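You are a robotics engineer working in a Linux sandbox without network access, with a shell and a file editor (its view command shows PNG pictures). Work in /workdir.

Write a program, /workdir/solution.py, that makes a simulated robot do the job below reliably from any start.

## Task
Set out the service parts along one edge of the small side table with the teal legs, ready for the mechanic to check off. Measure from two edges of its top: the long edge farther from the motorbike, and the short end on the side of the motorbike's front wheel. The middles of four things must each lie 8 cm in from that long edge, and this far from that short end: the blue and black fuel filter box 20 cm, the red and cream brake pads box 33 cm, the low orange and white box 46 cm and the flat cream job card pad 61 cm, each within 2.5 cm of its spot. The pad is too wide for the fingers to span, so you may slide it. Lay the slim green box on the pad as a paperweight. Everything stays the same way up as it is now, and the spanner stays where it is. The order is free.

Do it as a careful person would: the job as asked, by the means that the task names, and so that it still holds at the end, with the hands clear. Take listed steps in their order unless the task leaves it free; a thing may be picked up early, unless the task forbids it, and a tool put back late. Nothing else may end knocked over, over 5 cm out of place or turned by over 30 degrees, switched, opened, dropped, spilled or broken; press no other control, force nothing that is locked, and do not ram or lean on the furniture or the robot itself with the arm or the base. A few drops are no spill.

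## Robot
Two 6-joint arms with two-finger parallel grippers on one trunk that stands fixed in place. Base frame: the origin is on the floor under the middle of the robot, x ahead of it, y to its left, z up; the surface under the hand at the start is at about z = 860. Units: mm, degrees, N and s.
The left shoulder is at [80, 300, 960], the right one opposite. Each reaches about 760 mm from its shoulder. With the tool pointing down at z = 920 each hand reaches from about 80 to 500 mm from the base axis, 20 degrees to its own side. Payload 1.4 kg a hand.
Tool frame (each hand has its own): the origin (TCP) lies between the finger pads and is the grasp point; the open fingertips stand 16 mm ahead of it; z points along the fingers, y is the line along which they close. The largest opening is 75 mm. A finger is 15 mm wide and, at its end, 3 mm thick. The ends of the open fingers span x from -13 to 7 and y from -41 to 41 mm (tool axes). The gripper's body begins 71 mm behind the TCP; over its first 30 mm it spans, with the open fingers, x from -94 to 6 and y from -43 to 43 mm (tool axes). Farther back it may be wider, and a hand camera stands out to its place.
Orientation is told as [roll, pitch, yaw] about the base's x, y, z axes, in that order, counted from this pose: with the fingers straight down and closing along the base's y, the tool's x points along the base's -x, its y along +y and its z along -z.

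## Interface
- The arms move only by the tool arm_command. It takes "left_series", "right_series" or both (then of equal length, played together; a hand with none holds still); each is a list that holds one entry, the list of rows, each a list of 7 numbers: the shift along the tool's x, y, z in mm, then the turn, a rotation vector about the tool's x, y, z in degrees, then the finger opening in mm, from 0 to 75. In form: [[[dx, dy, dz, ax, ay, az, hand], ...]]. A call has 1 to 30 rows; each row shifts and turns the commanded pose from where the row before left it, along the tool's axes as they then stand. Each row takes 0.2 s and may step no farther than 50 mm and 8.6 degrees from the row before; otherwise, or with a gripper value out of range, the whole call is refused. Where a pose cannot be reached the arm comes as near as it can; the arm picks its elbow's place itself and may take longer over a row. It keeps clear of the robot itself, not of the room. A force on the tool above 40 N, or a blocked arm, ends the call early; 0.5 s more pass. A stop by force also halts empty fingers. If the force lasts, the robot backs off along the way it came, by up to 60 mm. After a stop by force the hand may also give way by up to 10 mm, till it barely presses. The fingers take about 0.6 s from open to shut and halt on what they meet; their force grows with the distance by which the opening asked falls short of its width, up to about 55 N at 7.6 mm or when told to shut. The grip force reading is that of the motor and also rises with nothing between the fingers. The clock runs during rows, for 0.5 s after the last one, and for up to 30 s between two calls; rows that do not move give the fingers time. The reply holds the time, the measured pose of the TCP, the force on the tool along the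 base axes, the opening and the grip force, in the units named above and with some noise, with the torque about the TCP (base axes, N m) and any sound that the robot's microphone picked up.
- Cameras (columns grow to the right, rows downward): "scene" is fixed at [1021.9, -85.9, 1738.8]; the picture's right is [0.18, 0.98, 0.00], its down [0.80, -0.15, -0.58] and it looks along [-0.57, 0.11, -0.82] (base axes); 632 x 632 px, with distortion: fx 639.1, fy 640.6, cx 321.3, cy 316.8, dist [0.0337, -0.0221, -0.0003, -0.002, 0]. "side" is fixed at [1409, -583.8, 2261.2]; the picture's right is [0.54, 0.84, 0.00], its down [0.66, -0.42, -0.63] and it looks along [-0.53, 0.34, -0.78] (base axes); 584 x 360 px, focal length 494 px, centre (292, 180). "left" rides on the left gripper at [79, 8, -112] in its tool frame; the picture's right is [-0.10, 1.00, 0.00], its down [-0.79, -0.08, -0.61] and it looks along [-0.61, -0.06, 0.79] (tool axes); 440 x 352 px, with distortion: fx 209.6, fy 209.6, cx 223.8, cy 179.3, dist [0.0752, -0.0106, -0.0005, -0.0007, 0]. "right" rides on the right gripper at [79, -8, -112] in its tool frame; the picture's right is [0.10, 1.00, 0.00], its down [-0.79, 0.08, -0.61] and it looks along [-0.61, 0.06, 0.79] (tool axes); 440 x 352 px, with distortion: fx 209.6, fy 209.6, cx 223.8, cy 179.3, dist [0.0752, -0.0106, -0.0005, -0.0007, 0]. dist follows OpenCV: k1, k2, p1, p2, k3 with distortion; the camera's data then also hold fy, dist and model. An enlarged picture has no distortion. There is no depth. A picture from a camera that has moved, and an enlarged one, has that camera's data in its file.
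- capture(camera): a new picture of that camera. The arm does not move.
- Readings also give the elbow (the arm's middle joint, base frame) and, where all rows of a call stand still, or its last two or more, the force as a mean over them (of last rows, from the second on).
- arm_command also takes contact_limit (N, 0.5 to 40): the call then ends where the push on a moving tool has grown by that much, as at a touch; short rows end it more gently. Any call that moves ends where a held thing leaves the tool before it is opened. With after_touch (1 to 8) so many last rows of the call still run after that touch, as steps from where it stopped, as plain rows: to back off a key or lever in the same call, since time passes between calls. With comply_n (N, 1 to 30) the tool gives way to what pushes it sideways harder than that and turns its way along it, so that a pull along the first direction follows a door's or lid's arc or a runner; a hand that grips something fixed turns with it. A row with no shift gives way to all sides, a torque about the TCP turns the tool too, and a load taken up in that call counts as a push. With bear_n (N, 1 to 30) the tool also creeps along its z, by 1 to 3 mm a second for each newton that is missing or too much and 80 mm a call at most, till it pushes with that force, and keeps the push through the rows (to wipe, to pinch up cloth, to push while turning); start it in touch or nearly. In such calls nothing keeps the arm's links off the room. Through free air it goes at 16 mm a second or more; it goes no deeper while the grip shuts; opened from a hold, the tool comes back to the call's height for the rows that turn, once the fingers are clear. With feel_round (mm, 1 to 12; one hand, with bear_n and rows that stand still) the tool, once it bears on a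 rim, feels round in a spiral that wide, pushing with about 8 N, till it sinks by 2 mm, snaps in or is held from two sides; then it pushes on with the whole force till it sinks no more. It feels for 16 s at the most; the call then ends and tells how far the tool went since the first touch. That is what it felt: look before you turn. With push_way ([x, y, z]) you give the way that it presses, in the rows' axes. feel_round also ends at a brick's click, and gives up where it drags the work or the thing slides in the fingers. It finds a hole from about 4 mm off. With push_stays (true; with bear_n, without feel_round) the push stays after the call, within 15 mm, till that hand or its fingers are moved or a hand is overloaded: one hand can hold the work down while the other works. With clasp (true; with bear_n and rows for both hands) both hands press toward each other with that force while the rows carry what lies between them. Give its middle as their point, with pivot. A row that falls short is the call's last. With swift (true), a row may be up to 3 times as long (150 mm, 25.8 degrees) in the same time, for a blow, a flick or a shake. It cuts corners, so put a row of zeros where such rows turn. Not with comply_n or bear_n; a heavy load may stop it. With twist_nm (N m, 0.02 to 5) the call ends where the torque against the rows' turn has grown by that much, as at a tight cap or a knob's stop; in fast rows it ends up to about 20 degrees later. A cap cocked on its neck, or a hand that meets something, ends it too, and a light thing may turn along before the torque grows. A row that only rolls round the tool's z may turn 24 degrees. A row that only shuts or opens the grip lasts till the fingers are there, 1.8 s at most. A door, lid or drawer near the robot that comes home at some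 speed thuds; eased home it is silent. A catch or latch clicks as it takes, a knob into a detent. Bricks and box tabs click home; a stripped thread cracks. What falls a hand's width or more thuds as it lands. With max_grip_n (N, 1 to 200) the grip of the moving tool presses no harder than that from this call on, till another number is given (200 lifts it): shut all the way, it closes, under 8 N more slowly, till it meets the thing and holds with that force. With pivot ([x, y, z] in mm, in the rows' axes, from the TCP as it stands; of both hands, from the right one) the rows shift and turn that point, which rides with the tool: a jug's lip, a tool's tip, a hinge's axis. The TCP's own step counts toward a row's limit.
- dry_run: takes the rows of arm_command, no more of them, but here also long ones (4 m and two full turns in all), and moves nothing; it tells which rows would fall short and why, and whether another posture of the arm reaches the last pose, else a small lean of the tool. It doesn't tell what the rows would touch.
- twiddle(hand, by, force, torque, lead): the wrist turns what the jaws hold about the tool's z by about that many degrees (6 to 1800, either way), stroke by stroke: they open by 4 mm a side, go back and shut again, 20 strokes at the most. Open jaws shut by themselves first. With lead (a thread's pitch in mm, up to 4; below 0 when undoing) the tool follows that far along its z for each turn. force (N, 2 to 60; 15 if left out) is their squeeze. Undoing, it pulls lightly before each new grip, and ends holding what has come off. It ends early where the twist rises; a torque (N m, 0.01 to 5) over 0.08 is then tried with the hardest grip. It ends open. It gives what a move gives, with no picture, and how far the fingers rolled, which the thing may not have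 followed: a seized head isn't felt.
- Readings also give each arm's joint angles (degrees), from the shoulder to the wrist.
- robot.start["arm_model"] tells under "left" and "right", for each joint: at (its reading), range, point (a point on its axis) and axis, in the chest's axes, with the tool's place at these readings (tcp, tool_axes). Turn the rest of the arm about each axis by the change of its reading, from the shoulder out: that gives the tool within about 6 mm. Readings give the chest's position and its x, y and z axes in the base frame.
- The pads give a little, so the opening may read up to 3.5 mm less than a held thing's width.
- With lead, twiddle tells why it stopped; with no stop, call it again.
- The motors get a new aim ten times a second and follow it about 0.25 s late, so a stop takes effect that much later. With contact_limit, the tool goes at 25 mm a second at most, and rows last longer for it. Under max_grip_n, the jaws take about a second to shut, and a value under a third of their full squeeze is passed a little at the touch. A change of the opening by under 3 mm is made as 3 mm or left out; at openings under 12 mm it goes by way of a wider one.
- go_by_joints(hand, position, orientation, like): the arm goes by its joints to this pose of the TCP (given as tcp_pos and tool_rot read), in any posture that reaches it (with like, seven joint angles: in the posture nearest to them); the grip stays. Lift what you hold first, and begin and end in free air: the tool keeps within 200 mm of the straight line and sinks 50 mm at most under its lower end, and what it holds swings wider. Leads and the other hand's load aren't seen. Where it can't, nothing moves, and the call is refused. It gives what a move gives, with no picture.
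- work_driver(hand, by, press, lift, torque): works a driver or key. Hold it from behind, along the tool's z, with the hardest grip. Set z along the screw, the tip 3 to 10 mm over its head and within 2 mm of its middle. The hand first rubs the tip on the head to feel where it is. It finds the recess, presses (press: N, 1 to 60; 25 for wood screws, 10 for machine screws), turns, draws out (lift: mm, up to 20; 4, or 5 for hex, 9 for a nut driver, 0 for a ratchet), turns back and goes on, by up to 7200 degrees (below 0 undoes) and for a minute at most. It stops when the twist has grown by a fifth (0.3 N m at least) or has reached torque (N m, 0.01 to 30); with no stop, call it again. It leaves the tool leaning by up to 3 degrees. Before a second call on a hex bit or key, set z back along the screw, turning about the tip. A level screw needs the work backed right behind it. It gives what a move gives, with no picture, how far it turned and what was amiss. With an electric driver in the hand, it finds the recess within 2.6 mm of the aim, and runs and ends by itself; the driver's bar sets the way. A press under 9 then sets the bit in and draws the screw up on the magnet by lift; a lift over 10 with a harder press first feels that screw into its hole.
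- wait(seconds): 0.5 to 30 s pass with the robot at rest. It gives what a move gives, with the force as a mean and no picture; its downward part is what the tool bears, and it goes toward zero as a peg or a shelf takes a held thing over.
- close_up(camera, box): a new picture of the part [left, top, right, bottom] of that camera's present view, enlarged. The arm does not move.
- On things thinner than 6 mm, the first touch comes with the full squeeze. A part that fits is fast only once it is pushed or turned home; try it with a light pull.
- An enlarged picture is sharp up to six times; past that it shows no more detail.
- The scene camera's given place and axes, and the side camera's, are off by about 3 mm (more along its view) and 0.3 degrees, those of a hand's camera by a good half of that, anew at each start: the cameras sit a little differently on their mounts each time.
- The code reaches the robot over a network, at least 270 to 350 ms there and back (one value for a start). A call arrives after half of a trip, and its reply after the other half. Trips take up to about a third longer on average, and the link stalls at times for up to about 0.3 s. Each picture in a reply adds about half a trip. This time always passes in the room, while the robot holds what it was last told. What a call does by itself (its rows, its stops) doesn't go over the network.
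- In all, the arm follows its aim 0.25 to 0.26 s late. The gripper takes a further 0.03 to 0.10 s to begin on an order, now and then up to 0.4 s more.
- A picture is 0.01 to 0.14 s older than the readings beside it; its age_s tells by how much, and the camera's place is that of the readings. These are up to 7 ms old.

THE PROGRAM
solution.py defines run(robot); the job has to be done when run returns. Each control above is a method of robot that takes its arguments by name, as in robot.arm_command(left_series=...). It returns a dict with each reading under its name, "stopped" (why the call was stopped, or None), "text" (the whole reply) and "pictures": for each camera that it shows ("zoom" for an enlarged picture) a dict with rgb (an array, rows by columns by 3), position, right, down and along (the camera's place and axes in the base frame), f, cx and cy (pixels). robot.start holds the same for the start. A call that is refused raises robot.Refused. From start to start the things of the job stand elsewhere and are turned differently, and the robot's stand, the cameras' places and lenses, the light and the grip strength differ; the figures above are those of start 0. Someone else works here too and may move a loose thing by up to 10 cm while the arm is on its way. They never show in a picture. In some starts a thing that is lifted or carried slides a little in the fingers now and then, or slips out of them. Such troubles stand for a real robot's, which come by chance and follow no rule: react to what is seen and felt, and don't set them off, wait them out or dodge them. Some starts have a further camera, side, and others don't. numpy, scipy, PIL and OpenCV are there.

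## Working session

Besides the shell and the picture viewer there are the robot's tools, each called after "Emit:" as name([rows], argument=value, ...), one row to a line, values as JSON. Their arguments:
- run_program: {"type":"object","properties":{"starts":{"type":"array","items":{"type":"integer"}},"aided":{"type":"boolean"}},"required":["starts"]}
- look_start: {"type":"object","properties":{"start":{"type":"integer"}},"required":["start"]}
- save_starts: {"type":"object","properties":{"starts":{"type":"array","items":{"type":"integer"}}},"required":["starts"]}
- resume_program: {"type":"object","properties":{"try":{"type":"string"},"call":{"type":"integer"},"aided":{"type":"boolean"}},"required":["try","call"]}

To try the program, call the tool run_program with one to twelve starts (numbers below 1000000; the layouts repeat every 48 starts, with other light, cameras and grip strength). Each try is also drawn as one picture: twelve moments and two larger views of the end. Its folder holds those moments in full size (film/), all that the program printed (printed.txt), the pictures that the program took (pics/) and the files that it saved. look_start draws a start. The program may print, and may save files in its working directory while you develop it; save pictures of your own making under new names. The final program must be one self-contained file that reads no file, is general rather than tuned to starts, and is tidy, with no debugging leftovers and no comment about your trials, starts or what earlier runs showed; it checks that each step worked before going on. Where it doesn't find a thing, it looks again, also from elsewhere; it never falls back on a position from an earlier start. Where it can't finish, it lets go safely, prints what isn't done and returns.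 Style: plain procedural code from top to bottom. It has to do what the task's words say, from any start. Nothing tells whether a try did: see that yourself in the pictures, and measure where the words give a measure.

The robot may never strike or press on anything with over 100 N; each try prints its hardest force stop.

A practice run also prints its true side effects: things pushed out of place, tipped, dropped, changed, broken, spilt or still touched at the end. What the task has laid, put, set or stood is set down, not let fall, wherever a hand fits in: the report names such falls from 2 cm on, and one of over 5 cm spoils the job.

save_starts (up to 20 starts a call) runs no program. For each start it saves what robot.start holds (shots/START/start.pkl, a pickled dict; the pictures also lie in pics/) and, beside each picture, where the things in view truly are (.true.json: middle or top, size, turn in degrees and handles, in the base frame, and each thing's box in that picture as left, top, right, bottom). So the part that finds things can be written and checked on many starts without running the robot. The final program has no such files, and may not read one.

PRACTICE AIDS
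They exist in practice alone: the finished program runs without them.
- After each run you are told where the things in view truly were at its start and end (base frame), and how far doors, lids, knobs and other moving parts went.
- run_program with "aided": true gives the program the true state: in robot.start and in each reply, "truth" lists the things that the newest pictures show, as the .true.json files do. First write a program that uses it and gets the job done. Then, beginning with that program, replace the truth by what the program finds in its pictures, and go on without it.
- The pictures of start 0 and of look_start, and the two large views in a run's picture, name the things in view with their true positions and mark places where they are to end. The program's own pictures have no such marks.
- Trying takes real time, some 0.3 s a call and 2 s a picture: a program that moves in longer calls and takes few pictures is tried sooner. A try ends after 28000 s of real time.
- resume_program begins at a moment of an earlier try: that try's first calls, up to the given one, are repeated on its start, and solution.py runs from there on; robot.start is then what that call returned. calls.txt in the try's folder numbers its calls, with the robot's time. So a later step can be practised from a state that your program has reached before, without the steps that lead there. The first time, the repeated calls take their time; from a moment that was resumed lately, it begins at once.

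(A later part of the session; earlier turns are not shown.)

```bash
cd /workdir; ls; wc -l src/*; cat dev/build.sh; cat src/1_base.py src/2_vision.py
```

```text
__pycache__
dev
pics
runs
shots
solution.py
src
start0
viz
  189 src/1_base.py
  433 src/2_vision.py
  238 src/3_arm.py
  393 src/4_plan.py
  246 src/5_job.py
   46 src/9_debug.py
 1545 total
#!/bin/bash
# usage: build.sh [extra files]
cd /workdir; cat src/[0-9]_*.py "$@" > solution.py; python3 -m py_compile solution.py && wc -l solution.py
"""Sets out the service parts along the edge of the side table and lays the green box on the pad.

Each round looks the table over with the hands drawn back, picks one move, aims it by the hand's
camera and makes it; the next round's look checks it. Boxes are carried low, round one another, and
one that is hard to grip where it stands is first pulled nearer. The pad is slid by its top.
Lengths are in mm and angles in degrees. A thing's pose is [x, y, z, yaw] of its middle, and a
"world" holds such poses by name.
"""
from functools import lru_cache
from itertools import product

import cv2
import numpy as np
from scipy.sparse import coo_matrix
from scipy.sparse.csgraph import dijkstra
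from scipy.spatial.transform import Rotation

# ---------------------------------------------------------------- the job

TOP = 860.0
BEVEL = 4.0
SIZE = {"table": np.array([800.0, 420, 32]), "fuel": np.array([100.0, 50, 50]),
        "brake": np.array([100.0, 30, 85]), "jet": np.array([80.0, 60, 30]),
        "pad": np.array([127.0, 90, 9]), "green": np.array([90.0, 26, 26]),
        "spanner": np.array([184.0, 23, 5])}
TITLE = {"green": "green box", "fuel": "fuel filter box", "pad": "job card pad",
         "brake": "brake pads box", "jet": "orange and white box"}
FROM_END = {"fuel": 200, "brake": 330, "jet": 460, "pad": 610}
FROM_EDGE = 80 + BEVEL
ORDER = ["pad", "green", "jet", "fuel", "brake"]
MOST_MOVES = 24

# How far askew the open fingers fit round each box, and from what cost of its grip it is pulled nearer.
TWIST = {"fuel": 16, "brake": 45, "jet": 7, "green": 40}
PULL_FROM = {"jet": 7, "fuel": 9, "green": np.inf}
LIFTS = (20, 45, 105)
CLEAR = 55
GRIP_FORCE = 35

# How much a pixel of each colour speaks for a thing's end, side and top, and against bare table.
# The pad's side is its binding, and it has a fourth row for the header, which reaches to HEADER_LINE.
# Colours: red, orange, green, blue, white, dark, cream, plain.
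LOOKS = {
    "green": [[-1, -1, 3, -1, 0, 0, 0, -1.5], [-1, -1, 3, -1, 0, 0, 0, -1.5], [-1, -1, 3, -1, 1, 0, 0, -1.5]],
    "fuel": [[-1, 0, -1, 3, -1, .5, 0, -1.5], [-1, -1, -1, 3, 0, 1.5, 0, -1.2], [-1, -1, -1, 3, 0, 1.5, 0, -1]],
    "pad": [[-1, -1, -1, -1, .5, 0, 1, -.5], [3, -1, -1, -1, 0, .5, 0, -.5], [-1, -2, -1, -1, 2, -.5, .5, -1],
            [7, -1, -1, 2, 1.5, 1, 0, -.5]],
    "brake": [[3, 0, -1, -1, -.5, -.5, 0, -1.5], [2, 0, -1, -1, .5, .5, 1.5, -.6], [2, 0, -1, -1, 2, -.5, 1, -1.5]],
    "jet": [[0, 3, -1, -1, -.5, -.5, 0, -1.5], [0, 2, -1, -1, 1, .5, 1, -.6], [-1, 3, -1, -1, 2, -.5, 1, -1.5]],
}
HEADER_LINE = -29.0
USUAL_EVIDENCE = {"green": 2.3, "fuel": 1.0, "pad": 1.6, "brake": 1.5, "jet": 1.9}

# ---------------------------------------------------------------- the robot

SIDE = {"left": 1, "right": -1}
WORKSPACE, WORKSPACE_RADIUS = np.array([550.0, 0, TOP]), 400
UPPER_ARM, FOREARM, ELBOW_ZERO, WRIST, TOOL_AHEAD, TOOL_ASIDE = 264.0, 252.2, 13.77, 74.0, 166.3, 44.0
JOINT_RANGE = np.array([[-100, 100], [-35, 110], [29, 158], [-83, 83], [-80, 80], [-113, 113]], float)
EASY_MARGIN = np.array([20, 15, 25, 12, 35, 30])
OPEN = 75.0
FAST, SLOW = 30, 14
UP = np.array([0.0, 0, 1])
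DOWN = np.diag([-1.0, 1, -1])
CUBE = np.array([[x, y, z] for x in (-.5, .5) for y in (-.5, .5) for z in (-.5, .5)])
# Cuts through a finger, in tool axes: z, x of its slanted edge, thickness. Its straight edge is at FINGER_X.
FINGER = np.array([[16, -5, 1.4], [8, -13, 3.3], [0, -21, 4.7], [-10, -31, 6.3], [-22, -44, 10.8],
                   [-36, -58, 16.7], [-50, -94, 22.7], [-63, -94, 24.9]])
FINGER_X = 6.5
# Covariances: of a fixed camera's turn and place; of an arm's joint readings and the place of its foot.
ROOM_CAMERA = np.diag([.25, .25, .25, 3, 3, 3]) ** 2
ARM_DOUBT = np.diag([2.5] * 6 + [6] * 2) ** 2


class Trouble(Exception):
    """A step did not go as planned."""


# ---------------------------------------------------------------- geometry

def spin(yaw):
    """Rotation matrices about the vertical."""
    a = np.radians(yaw)
    c, s, o = np.cos(a), np.sin(a), np.zeros_like(a)
    return np.stack([np.stack([c, -s, o], -1), np.stack([s, c, o], -1), np.stack([o, o, o + 1], -1)], -2)


def turn(rotvec):
    return Rotation.from_rotvec(rotvec, degrees=True).as_matrix()


def rotvec_of(matrix):
    return Rotation.from_matrix(matrix).as_rotvec(degrees=True)


def wrap(angle, period=360):
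    return (angle + period / 2) % period - period / 2


def ramp(x, zero, one):
    return np.clip((x - zero) / (one - zero), 0, 1)


def tool_axes(yaw, lean, roll=0):
    """The tool pointing down, leant towards the heading yaw and rolled about its fingers."""
    return spin(yaw) @ turn([0, -lean, 0]) @ DOWN @ spin(roll)


def to_world(pose, points):
    return points @ spin(pose[3]).T + pose[:3]


def to_local(pose, points):
    return (points - pose[:3]) @ spin(pose[3])


def corners(name, pose):
    return to_world(pose, CUBE * SIZE[name])


def box_distance(name, pose, points):
    """Distance of points from a thing; below zero inside it."""
    d = np.abs(to_local(pose, points)) - SIZE[name] / 2
    return np.linalg.norm(np.maximum(d, 0), axis=-1) + np.minimum(d.max(-1), 0)


def edge_room(table, points):
    """How far points lie in from the nearest edge of the table."""
    return (SIZE["table"][:2] / 2 - np.abs(to_local(table, points)[..., :2])).min(-1)


def rests_on_pad(world, pose):
    return "pad" in world and bool((np.abs(to_local(world["pad"], pose[:3])[:2]) < SIZE["pad"][:2] / 2).all())


# ---------------------------------------------------------------- arm model

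def joints_for(side, p, axes):
    """Joint angles for tool poses. Beyond reach the elbow comes out straight, which is out of range."""
    x, z = axes[..., 0], axes[..., 2]
    w = p - TOOL_AHEAD * z - TOOL_ASIDE * x - [60, 300 * side, 960]
    swing = np.arctan2(w[..., 1], w[..., 0])
    frame = spin(np.degrees(swing))
    out, across = frame[..., 0], frame[..., 1]
    pitch = np.arctan2((z * out).sum(-1), z[..., 2]) % (2 * np.pi)
    sway = np.arcsin(np.clip((z * across).sum(-1), -1, 1))
    r = np.hypot(w[..., 0], w[..., 1]) - 20 - WRIST * np.sin(pitch)
    h = w[..., 2] - WRIST * np.cos(pitch)
    bend = np.arccos(np.clip((r * r + h * h - UPPER_ARM ** 2 - FOREARM ** 2) / (2 * UPPER_ARM * FOREARM), -1, 1))
    shoulder = np.arctan2(r, h) - np.arctan2(FOREARM * np.sin(bend), UPPER_ARM + FOREARM * np.cos(bend))
    elbow = bend + np.radians(ELBOW_ZERO)
    unrolled = np.cos(pitch)[..., None] * out - np.sin(pitch)[..., None] * UP
    roll = np.arctan2((np.cross(unrolled, x) * z).sum(-1), (unrolled * x).sum(-1))
    return np.degrees(np.stack([swing, shoulder, elbow, pitch - shoulder - elbow, sway, roll], -1))


def links_at(side, q):
    """For joint angles: the TCP, the tool's axes, a point on each joint's axis and those axes."""
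    frame = spin(q[..., 0])
    out, across, up = frame[..., 0], frame[..., 1], frame[..., 2]
    a = np.radians(q)[..., None]
    slopes = np.cumsum(a[..., 1:4, :], -2)
    slopes[..., 1, :] -= np.radians(ELBOW_ZERO)
    upper, fore, link = np.moveaxis(np.sin(slopes) * out[..., None, :] + np.cos(slopes) * UP, -2, 0)
    foot = np.zeros_like(out) + [60, 300 * side, 960]
    points = np.cumsum(np.stack([foot, 20 * out, UPPER_ARM * upper, FOREARM * fore, WRIST * link, 0 * out], -2), -2)
    unrolled = np.cross(across, link)
    z = np.cos(a[..., 4, :]) * link + np.sin(a[..., 4, :]) * across
    x = np.cos(a[..., 5, :]) * unrolled + np.sin(a[..., 5, :]) * np.cross(z, unrolled)
    tcp = points[..., 5, :] + TOOL_AHEAD * z + TOOL_ASIDE * x
    return tcp, np.stack([x, np.cross(z, x), z], -1), points, np.stack([up, across, across, across, -unrolled, z], -2)


@lru_cache
def hand_parts(side, gap):
    """The hand as convex pieces, each a set of points in tool axes."""
    parts = []
    for sign in (-1, 1):
        for cuts in (FINGER[:6], FINGER[5:]):
            parts.append([[x, sign * (gap / 2 + y), z] for z, back, thick in cuts for y in (0, thick)
                          for x in np.linspace(back, FINGER_X, int((FINGER_X - back) / 18) + 2)])
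    parts.append([[x, y, z] for x in np.linspace(-94, 6, 5) for y in np.linspace(-43, 43, 5) for z in (-59, -84)])
    ring = spin(np.arange(0.0, 360, 45))[..., 0]
    parts.append(np.concatenate([r * ring + [-TOOL_ASIDE, 0, z] for r, z in ((36, -105), (36, -130), (66, -166))]))
    camera = np.array([84, 8 * side, -118])
    parts.append(np.vstack([CUBE * 24 + camera, np.linspace([0, 0, -112], camera, 6)]))
    return [np.array(part, float) for part in parts]


# ---------------------------------------------------------------- pictures

def make_view(picture):
    """A picture without distortion, with its camera's pose and a mask of the pixels that may be used."""
    lens = np.array([[picture["f"], 0, picture["cx"] - .5],
                     [0, picture.get("fy", picture["f"]), picture["cy"] - .5], [0, 0, 1]])
    height, width = picture["rgb"].shape[:2]
    dist = np.array(picture.get("dist", np.zeros(5)), float)
    u, v = cv2.initUndistortRectifyMap(lens, dist, None, lens, (width, height), cv2.CV_32FC1)
    rgb = cv2.remap(np.asarray(picture["rgb"], np.uint8), u, v, cv2.INTER_CUBIC, borderMode=cv2.BORDER_REPLICATE)
    axes = Rotation.from_matrix(np.stack([picture["right"], picture["down"], picture["along"]], 1)).as_matrix()
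    return {"lens": lens, "axes": axes, "eye": np.array(picture["position"], float),
            "log": np.log(cv2.GaussianBlur(rgb.astype(np.float32), (0, 0), 0.7) + 12),
            "free": (u > 1) & (v > 1) & (u < width - 2) & (v < height - 2)}


def shifted(view, shift, pivot):
    """The view with its camera turned about pivot by shift[:3] and moved by shift[3:6]."""
    rotation = turn(shift[:3])
    return {**view, "axes": rotation @ view["axes"], "eye": rotation @ (view["eye"] - pivot) + pivot + shift[3:6]}


def project(view, points):
    q = (points - view["eye"]) @ (view["lens"] @ view["axes"].T).T
    return q[..., :2] / np.maximum(q[..., 2:], 1), q[..., 2]


def sample(image, uv):
    uv = uv.astype(np.float32)
    return cv2.remap(image, uv[..., 0], uv[..., 1], cv2.INTER_LINEAR, borderMode=cv2.BORDER_REPLICATE)


def outline(view, points, grow=0):
    """Mask of the pixels that a convex body covers."""
    mask = np.zeros(view["free"].shape, np.uint8)
    uv, depth = project(view, points)
    if (depth > 10).sum() > 2:
        hull = cv2.convexHull(np.round(uv[depth > 10]).astype(np.int32))
        cv2.fillConvexPoly(mask, hull, 1)
        if grow:
            cv2.polylines(mask, [hull], True, 1, 2 * grow)
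    return mask > 0


def table_top(view, world):
    grid = np.stack(np.meshgrid(np.linspace(-.485, .485, 41), np.linspace(-.475, .475, 21), [.6]), -1).reshape(-1, 3)
    return outline(view, to_world(world["table"], grid * SIZE["table"])) & view["free"]


def bare_table(view, world):
    """Mask of the pixels where the table's top should show."""
    mask = table_top(view, world)
    for name in world:
        if name != "table":
            mask &= ~outline(view, corners(name, world[name]), 4)
    return mask


def colours(view, world, trusted=()):
    """Each pixel's share in the colours of LOOKS, all judged against the table's top.

    Pixels beyond the table count for little, but for those where the trusted things should be.
    """
    bare = bare_table(view, world)
    tint = view["log"] - np.median(view["log"][bare if bare.sum() > 200 else view["free"]], 0)
    red, blue, light = tint[..., 0] - tint[..., 1], tint[..., 2] - tint[..., 1], tint.mean(2)
    hue, strength = np.degrees(np.arctan2(blue, red)), np.hypot(red, blue)
    vivid = ramp(strength, .08, .2)
    shares = [vivid * ramp(np.abs(wrap(hue - middle)), 31, 19) for middle in (0, -50, -140, 130)]
    white, dark = (1 - vivid) * ramp(light, .09, .2), (1 - vivid) * ramp(light, -.45, -.75)
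    rest = 1 - vivid - white - dark
    cream = rest * ramp(strength * np.cos(np.radians(hue + 45)), .02, .05)
    near = np.any([table_top(view, world)] + [outline(view, corners(name, world[name])) for name in trusted], 0)
    trust = np.where(near, 1, .15)
    shares = [share * trust for share in shares + [white, dark, cream]]
    plain = rest - cream + .25 * (trust < 1)
    return np.stack(shares + [plain], -1).astype(np.float32) * view["free"][..., None]


def row_sums(shares, name):
    """Running sums along the rows of what speaks for each kind of face of a thing."""
    return [np.pad(np.cumsum(shares @ np.array(w, np.float32), 1), ((1, 1), (1, 0))) for w in LOOKS[name]]


def face_sum(sums, uv, rows=12):
    """Sum of the evidence in each of many quadrilaterals; zero for those that face away."""
    total = np.zeros(len(uv))
    a, b = uv, np.roll(uv, -1, 1)
    facing = (a[..., 0] * b[..., 1] - a[..., 1] * b[..., 0]).sum(1) < 0
    a, b = a[facing, None], b[facing, None]
    low, high = np.clip([a[..., 1].min((1, 2)), a[..., 1].max((1, 2))], -1, len(sums) - 2)
    row = (low[:, None] + (high - low)[:, None] * (np.arange(rows) + .5) / rows)[..., None]
    crossing = (b[..., 1] <= row).astype(int) - (a[..., 1] <= row)
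    column = a[..., 0] + (row - a[..., 1]) * (b[..., 0] - a[..., 0]) / np.where(crossing, b[..., 1] - a[..., 1], 1)
    values = sums[np.round(row).astype(int) + 1, np.clip(column + 1, 0, sums.shape[1] - 1).astype(int)]
    total[facing] = (values * crossing).sum((1, 2)) * (high - low) / rows
    return total


@lru_cache
def faces(name):
    """A thing's faces: the row of LOOKS that tells the colours of each, and its corners."""
    quads = [(axis, np.roll([[s, -1, -s], [s, 1, -s], [s, 1, s], [s, -1, s]], axis, 1) * SIZE[name] / 2)
             for axis, s in ((0, -1), (0, 1), (1, -1), (1, 1), (2, 1))]
    if name == "pad":
        sheet, header = quads[4][1].copy(), quads[4][1].copy()
        sheet[:, 1], header[:, 1] = np.maximum(sheet[:, 1], HEADER_LINE), np.minimum(header[:, 1], HEADER_LINE)
        quads[3:] = (0, quads[3][1]), (2, sheet), (3, header)
    return quads


def evidence(view, sums, name, middles, frames):
    """How well the picture's colours bear out each of many poses of a thing."""
    total = 0
    for kind, quad in faces(name):
        uv, depth = project(view, np.einsum("nij,kj->nki", frames, quad) + middles[:, None])
        total = total + face_sum(sums[kind], uv) * (depth.min(1) > 5)
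    return total


def climb(score, middle, spread, first=1000):
    """The best point of a score, by drawing ever tighter clouds of guesses."""
    random, cloud = np.random.default_rng(0), np.diag(spread ** 2) if spread.ndim == 1 else spread
    floor = np.diag(np.diag(cloud)) * 4e-4
    for count in [first] + [400] * 6:
< truncated lines 335-370 >
..."table"):
            seen &= ~hidden_by(other, world[other], view["eye"], points)
    return points[seen], ways[seen]


def contrast(step):
    """Size of a step in log colour, with changes of hue counting more than those of lightness."""
    grey = step.mean(-1, keepdims=True)
    return np.sqrt(3 * ((step - grey) ** 2).sum(-1) + grey[..., 0] ** 2)


def edge_slopes(view, points, ways, reach, run):
    """For each point: the contrast across its edge at every half pixel within reach, and pixels per mm of shift."""
    uv, depth = project(view, points)
    along = project(view, points + ways)[0] - uv
    along /= np.linalg.norm(along, axis=1, keepdims=True) + 1e-9
    normal = along[:, ::-1] * [-1, 1]
    line = uv[:, None] + np.arange(-reach - 1, reach + 1.1, .5)[:, None] * normal[:, None]
    profile = np.mean([sample(view["log"], line + k * along[:, None]) for k in range(-run, run + 1, 2)], 0)
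    camera = view["lens"] @ view["axes"].T
    gain = (normal @ camera[:2] - (normal * uv).sum(1, keepdims=True) * camera[2]) / depth[:, None]
    return contrast(profile[:, 4:] - profile[:, :-4]), gain


def match_edges(view, points, ways, reach):
    """For each point: pixels to the picture's nearest edge, that edge's strength, and pixels per mm of shift."""
    slope, gain = edge_slopes(view, points, ways, reach + 1, 2)
    before, here, after, steps = slope[:, :-2], slope[:, 1:-1], slope[:, 2:], np.arange(-reach - .5, reach + 1, .5)
    strength = ((here >= before) & (here > after)) * here ** 2 / (here ** 2 + .07 ** 2)
    offset = steps + np.clip(.25 * (before - after) / np.minimum(before - 2 * here + after, -1e-6), -.25, .25)
    best = np.arange(len(points)), (strength * np.exp(-2 * (steps / reach) ** 2)).argmax(1)
    return offset[best], strength[best], gain


def shift_grid(mm, degrees):
    along = np.arange(-mm, mm + 1, 1.5)
    return np.stack(np.meshgrid(along, along, [0], np.linspace(-degrees, degrees, 11)), -1).reshape(-1, 4)


def edge_support(view, world, name, poses, run):
    """How well the picture's edges bear out each of many poses close to a thing's present one."""
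    points, ways = edge_points(view, world, name)
    if len(points) < 10:
        return np.zeros(len(poses))
    slope, gain = edge_slopes(view, points, ways, 30, run)
    peaks = (slope == cv2.dilate(slope, np.ones((1, 7)))) * slope ** 2 / (slope ** 2 + .04 ** 2)
    peaks = cv2.filter2D(peaks, -1, np.array([[.1, .4, .8, 1, .8, .4, .1]]))
    peaks -= peaks.mean(1, keepdims=True)
    gain = np.column_stack([gain, np.radians(np.cross(points - world[name][:3], gain)[:, 2])])
    columns = np.clip(60.5 + 2 * (poses - world[name]) @ gain.T, 0, 120).astype(int)
    return peaks[np.arange(len(points)), columns].sum(1) / np.sqrt(len(points))


def robust_step(slopes, offsets, strengths, reach, prior, x):
    """One step of a least-squares fit that shrugs off stray edges. Gives the step and its information matrix."""
    step = np.zeros(len(x))
    for _ in range(6):
        weights = strengths / (1 + ((offsets - slopes @ step) / (reach / 4)) ** 2)
        information = slopes.T @ (slopes * weights[:, None]) + prior
        step = np.linalg.solve(information, slopes.T @ (weights * offsets) - prior @ x)
    return step, information


def fit_edges(view, world, slack, camera_cov, pivot, reaches=(3, 3, 2, 2), first=np.zeros(6)):
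    """Fits the camera's pose and the poses of the things in slack (name: spread) to the picture's edges.

    Gives the camera's shift, its covariance, the fitted world, and for each thing the share of its
    edge points that the picture bears out.
    """
    names = list(slack)
    prior = np.diag(np.repeat([0.0, 0.0] + [slack[name] ** -2 for name in names], 3))
    prior[:6, :6] = np.linalg.inv(camera_cov)
    x = np.concatenate([first, np.zeros(3 * len(names))])
    fitted = dict(world)
    for reach in reaches:
        now, rows = shifted(view, x, pivot), [np.zeros((0, len(x) + 3))]
        for k, name in enumerate(names):
            points, ways = edge_points(now, fitted, name)
            if len(points):
                offsets, strengths, gain = match_edges(now, points, ways, reach)
                row = np.zeros((len(points), len(x) + 3))
                row[:, :3], row[:, 3:6] = np.radians(np.cross(gain, points - pivot - x[3:6])), -gain
                row[:, 6 + 3 * k:8 + 3 * k] = gain[:, :2]
                row[:, 8 + 3 * k] = np.radians(np.cross(points - fitted[name][:3], gain)[:, 2])
                row[:, -3], row[:, -2], row[:, -1] = offsets, strengths, k
                rows.append(row)
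        rows = np.concatenate(rows)
        slopes, (offsets, strengths, owner) = rows[:, :-3], rows[:, -3:].T
        step, information = robust_step(slopes, offsets, strengths, reach, prior, x)
        x += step
        fitted.update({name: world[name] + np.insert(x[6 + 3 * k:9 + 3 * k], 2, 0) for k, name in enumerate(names)})
    borne_out = strengths * (np.abs(offsets - slopes @ step) < 1)
    quality = {name: borne_out[owner == k].sum() / max((owner == k).sum(), 1) for k, name in enumerate(names)}
    return x[:6], np.linalg.inv(information)[:6, :6], fitted, quality


# ---------------------------------------------------------------- finding the table and the things

def plan_view(view, middle, yaw, half, cell):
    """The picture as seen from above at the table's height, and the mask of its usable cells."""
    a, b = np.meshgrid(np.arange(-half[0], half[0] + 1, cell), np.arange(-half[1], half[1] + 1, cell))
    points = to_world(np.array([*middle[:2], TOP - 2, yaw]), np.stack([a, b, 0 * a], -1))
    uv, depth = project(view, points)
    usable = (sample(view["free"].astype(np.float32), uv) > .99) & (depth > 0)
    return sample(view["log"], uv), usable, points


def table_guesses(view):
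    """Some rectangles of the table's size that have clear edges and a plain inside."""
    cell, found = 5, []
    length, width = (SIZE["table"][:2] / cell).astype(int)
    view = {**view, "log": cv2.GaussianBlur(view["log"], (0, 0), .8)}
    for yaw in np.arange(0, 180, 1.5):
        image, usable, points = plan_view(view, WORKSPACE, yaw, (900, 600), cell)
        usable = cv2.erode(usable.astype(np.uint8), np.ones((3, 3))) > 0
        score, rough = 0, 0
        for axis, span, apart in ((0, length, width), (1, width, length)):
            step = np.roll(image, 1, axis) - np.roll(image, -1, axis)
            rough = rough + ramp(contrast(step), .05, .15)
            edge = contrast(cv2.blur(step, (15, 1) if axis == 0 else (1, 15)))
            edge = np.where(usable, edge ** 2 / (edge ** 2 + .04 ** 2), .45)
            edge = cv2.blur(edge, (span, 1) if axis == 0 else (1, span))
            score = score + np.roll(edge, apart // 2, axis) + np.roll(edge, -apart // 2, axis)
        odd = np.maximum(ramp(rough, 0, 1), ramp(image.mean(2), np.log(90), np.log(60)))
        score = score - 2 * cv2.blur(np.where(usable, odd, .4), (length - 6, width - 6))
        score[np.linalg.norm(points - WORKSPACE, axis=2) > WORKSPACE_RADIUS] = -9
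        for row, column in np.argwhere((score == cv2.dilate(score, np.ones((9, 9)))) & (score > score.max() - .4)):
            found.append((score[row, column], [*points[row, column, :2], TOP - BEVEL - SIZE["table"][2] / 2, yaw]))
    guesses = []
    for _, pose in sorted(found, reverse=True)[:400]:
        pose = np.array(pose)
        if all(np.linalg.norm((pose - other)[:2]) > 30 or abs(wrap(pose[3] - other[3], 180)) > 4 for other in guesses):
            guesses.append(pose)
    return guesses[:12]


def fit_table(view, pose):
    """Gives how well the picture bears the table's edges out at the best pose near this one, and that pose."""
    poses = pose + shift_grid(27, 1.5)
    scores = edge_support(view, {"table": pose}, "table", poses, 10)
    return scores.max(), poses[scores.argmax()]


def find_table(views):
    """The table's pose in the first view that shows it, or None."""
    fits = [[fit_table(view, guess) for view in views] for seen in views for guess in table_guesses(seen)]
    for view, (score, pose) in zip(views, max(fits, key=lambda row: sum(fit[0] for fit in row), default=[])):
        if score > 3.5:
            world = {"table": fit_table(view, pose)[1]}
            return fit_edges(view, world, {"table": 20.0}, ROOM_CAMERA, view["eye"], (4, 4, 3, 3, 2, 2))[2]["table"]
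    return None


def camera_shift(view, table):
    """The small shift of a fixed camera that makes its picture agree with the table's pose, or None."""
    score, pose = fit_table(view, table)
    if score < 3.5:
        return None
    yaw = table[3] - pose[3]
    first = np.array([0, 0, yaw, *(table[:3] - view["eye"] - spin(yaw) @ (pose[:3] - view["eye"]))])
    return fit_edges(view, {"table": table}, {"table": .1}, ROOM_CAMERA + np.diag([0, 0, 1, 400, 400, 0]),
                     view["eye"], (4, 4, 3, 3, 2, 2), first)[0]


def resting_height(world, name, pose):
    return TOP + SIZE[name][2] / 2 + (SIZE["pad"][2] if name == "green" and rests_on_pad(world, pose) else 0)


def hiding(view, world, name):
    """Mask of the pixels that belong to other things. The pad does not hide the box that may lie on it."""
    mask = np.zeros(view["free"].shape, bool)
    for other in world:
        if other not in (name, "table", "spanner") and (other, name) != ("pad", "green"):
            mask |= outline(view, corners(other, world[other]))
    return mask


def search_thing(view, shares, world, name):
    """The pose anywhere on the table that the picture's colours bear out best."""
    sums = row_sums(shares * ~hiding(view, world, name)[..., None], name)
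    a, b = np.meshgrid(*(np.arange(10 - half, half, 10) for half in SIZE["table"][:2] / 2))
    spots = to_world(world["table"], np.stack([a, b, 0 * a], -1).reshape(-1, 3))
    spots[:, 2] = TOP + SIZE[name][2] / 2
    rough = sums[:3] + [0 * sums[0]]  # The pad's header would be drawn to anything red.
    scores = [evidence(view, rough, name, spots, spin(np.full(len(spots), yaw))) for yaw in (0.0, 60.0, 120.0)]
    spots = np.repeat(spots[np.argsort(-np.max(scores, 0))[:200]], 18, 0)
    yaws = np.tile(np.arange(0.0, 180, 10), 200)
    best = (evidence(view, rough, name, spots, spin(yaws)) * project(view, spots)[1] ** 2).argmax()
    z, found = resting_height(world, name, spots[best]), []
    for flip in (0, 180) if name == "pad" else (0,):
        x, y, yaw = climb(lambda g: evidence(view, sums, name, np.insert(g[:, :2], 2, z, 1), spin(g[:, 2])),
                          np.array([*spots[best, :2], yaws[best] + flip]), np.array([9.0, 9, 7]), 600)
        pose = np.array([x, y, z, yaw])
        poses = pose + shift_grid(15, 7)
        found.append((poses, evidence(view, sums, name, poses[:, :3], spin(poses[:, 3])),
                      edge_support(view, {**world, name: pose}, name, poses, 4)))
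    poses, colour, edges = map(np.concatenate, zip(*found))
    return poses[(edges + 8 * colour / max(colour.max(), 1)).argmax()]


def shown_share(view, world, name):
    """The share of a thing's outline that lies open to the camera."""
    box = corners(name, world[name])
    uv, depth = project(view, box)
    shown = outline(view, box) & view["free"] & ~hiding(view, world, name)
    return (depth.min() > 15) * shown.sum() / (cv2.contourArea(cv2.convexHull(uv.astype(np.float32))) + 1)


def likeness(view, shares, world, name):
    """How much the place where a thing should show looks like it; about 1 where it is there."""
    shown = view["free"] & ~hiding(view, world, name)
    pixels = (outline(view, corners(name, world[name])) & shown).sum()
    sums, poses = row_sums(shares * shown[..., None], name), world[name][None]
    return evidence(view, sums, name, poses[:, :3], spin(poses[:, 3]))[0] / max(pixels, 1) / USUAL_EVIDENCE[name]


def find_things(view, known, names):
    """Adds to the known world those of the named things that this view shows beyond doubt."""
    shares, best = colours(view, known), {}
    for order in (names, names[::-1]):
        world = dict(known)
        for name in order + order:
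            world[name] = search_thing(view, shares, world, name)
        _, _, world, quality = fit_edges(view, world, dict.fromkeys(names, 5.0), np.eye(6) * 1e-6, view["eye"])
        debug('   find', {n: (round(shown_share(view, world, n), 2), round(likeness(view, shares, world, n), 2), round(quality[n], 2)) for n in names})  # DEBUG
        found = {name: world[name] for name in names if shown_share(view, world, name) > .4
                 and likeness(view, shares, world, name) > .42 and quality[name] > .45}
        best = max(best, found, key=len)
        if len(best) == len(names):
            break
    return {**known, **best}


def find_spanner(view, world):
    """The long, slim streak of fine detail on the bare table, if there is one."""
    view = {**view, "free": bare_table(view, world)}
    cell, best_score, best = 2, .1, None
    length, width = (SIZE["spanner"][:2] / cell).astype(int)
    for yaw in np.arange(0, 180, 4):
        image, usable, points = plan_view(view, world["table"], yaw, (450, 450), cell)
        usable = cv2.erode(usable.astype(np.uint8), np.ones((3, 3)))
        detail = ramp(contrast(np.roll(image, 1, 0) - np.roll(image, -1, 0)), .05, .15) * usable
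        score = 2 * cv2.blur(detail, (length, width)) - 2 * cv2.blur(detail, (length + 10, 3 * width))
        if score.max() > best_score:
            x, y, _ = points[np.unravel_index(score.argmax(), score.shape)]
            best_score, best = score.max(), np.array([x, y, TOP + SIZE["spanner"][2] / 2, yaw])
    return best


def bike_front(view, table, normal, along):
    """Which way along the table the motorbike beyond it faces: 1 or -1, or 0 where none shows.

    Its teal fairing hangs low behind the front wheel, while its teal tank lies high and farther back.
    """
    debug_bike(view, table, normal, along)  # DEBUG
    height, width = view["free"].shape
    pixels = np.stack([*np.meshgrid(np.arange(width), np.arange(height)), np.ones((height, width))], -1)
    rays = pixels @ np.linalg.inv(view["lens"]).T @ view["axes"].T
    points = view["eye"] + rays * ((table[:3] - view["eye"]) @ normal + 700) / np.maximum(rays @ normal, .01)[..., None]
    place, z = (points - table[:3]) @ along, points[..., 2]
    tint = view["log"] - np.median(view["log"][view["free"]], 0)
    red, blue = tint[..., 0] - tint[..., 1], tint[..., 2] - tint[..., 1]
    teal = (red < -.45) & (blue < -.2 * red) & (blue > .35 * red) & view["free"]
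    teal &= (np.abs(place) < 1300) & (z > 100) & (z < TOP + 350)
    teal = cv2.morphologyEx(teal.astype(np.uint8), cv2.MORPH_OPEN, np.ones((5, 5))) > 0
    if teal.sum() < 1500:
        return 0
    low, high = np.percentile(z[teal], [15, 50])
    lead = np.median(place[teal & (z <= low)]) - np.median(place[teal & (z >= high)])
    debug('bike', teal.sum(), low, high, lead)  # DEBUG
    return int(np.sign(lead)) * (abs(lead) > 50)
```

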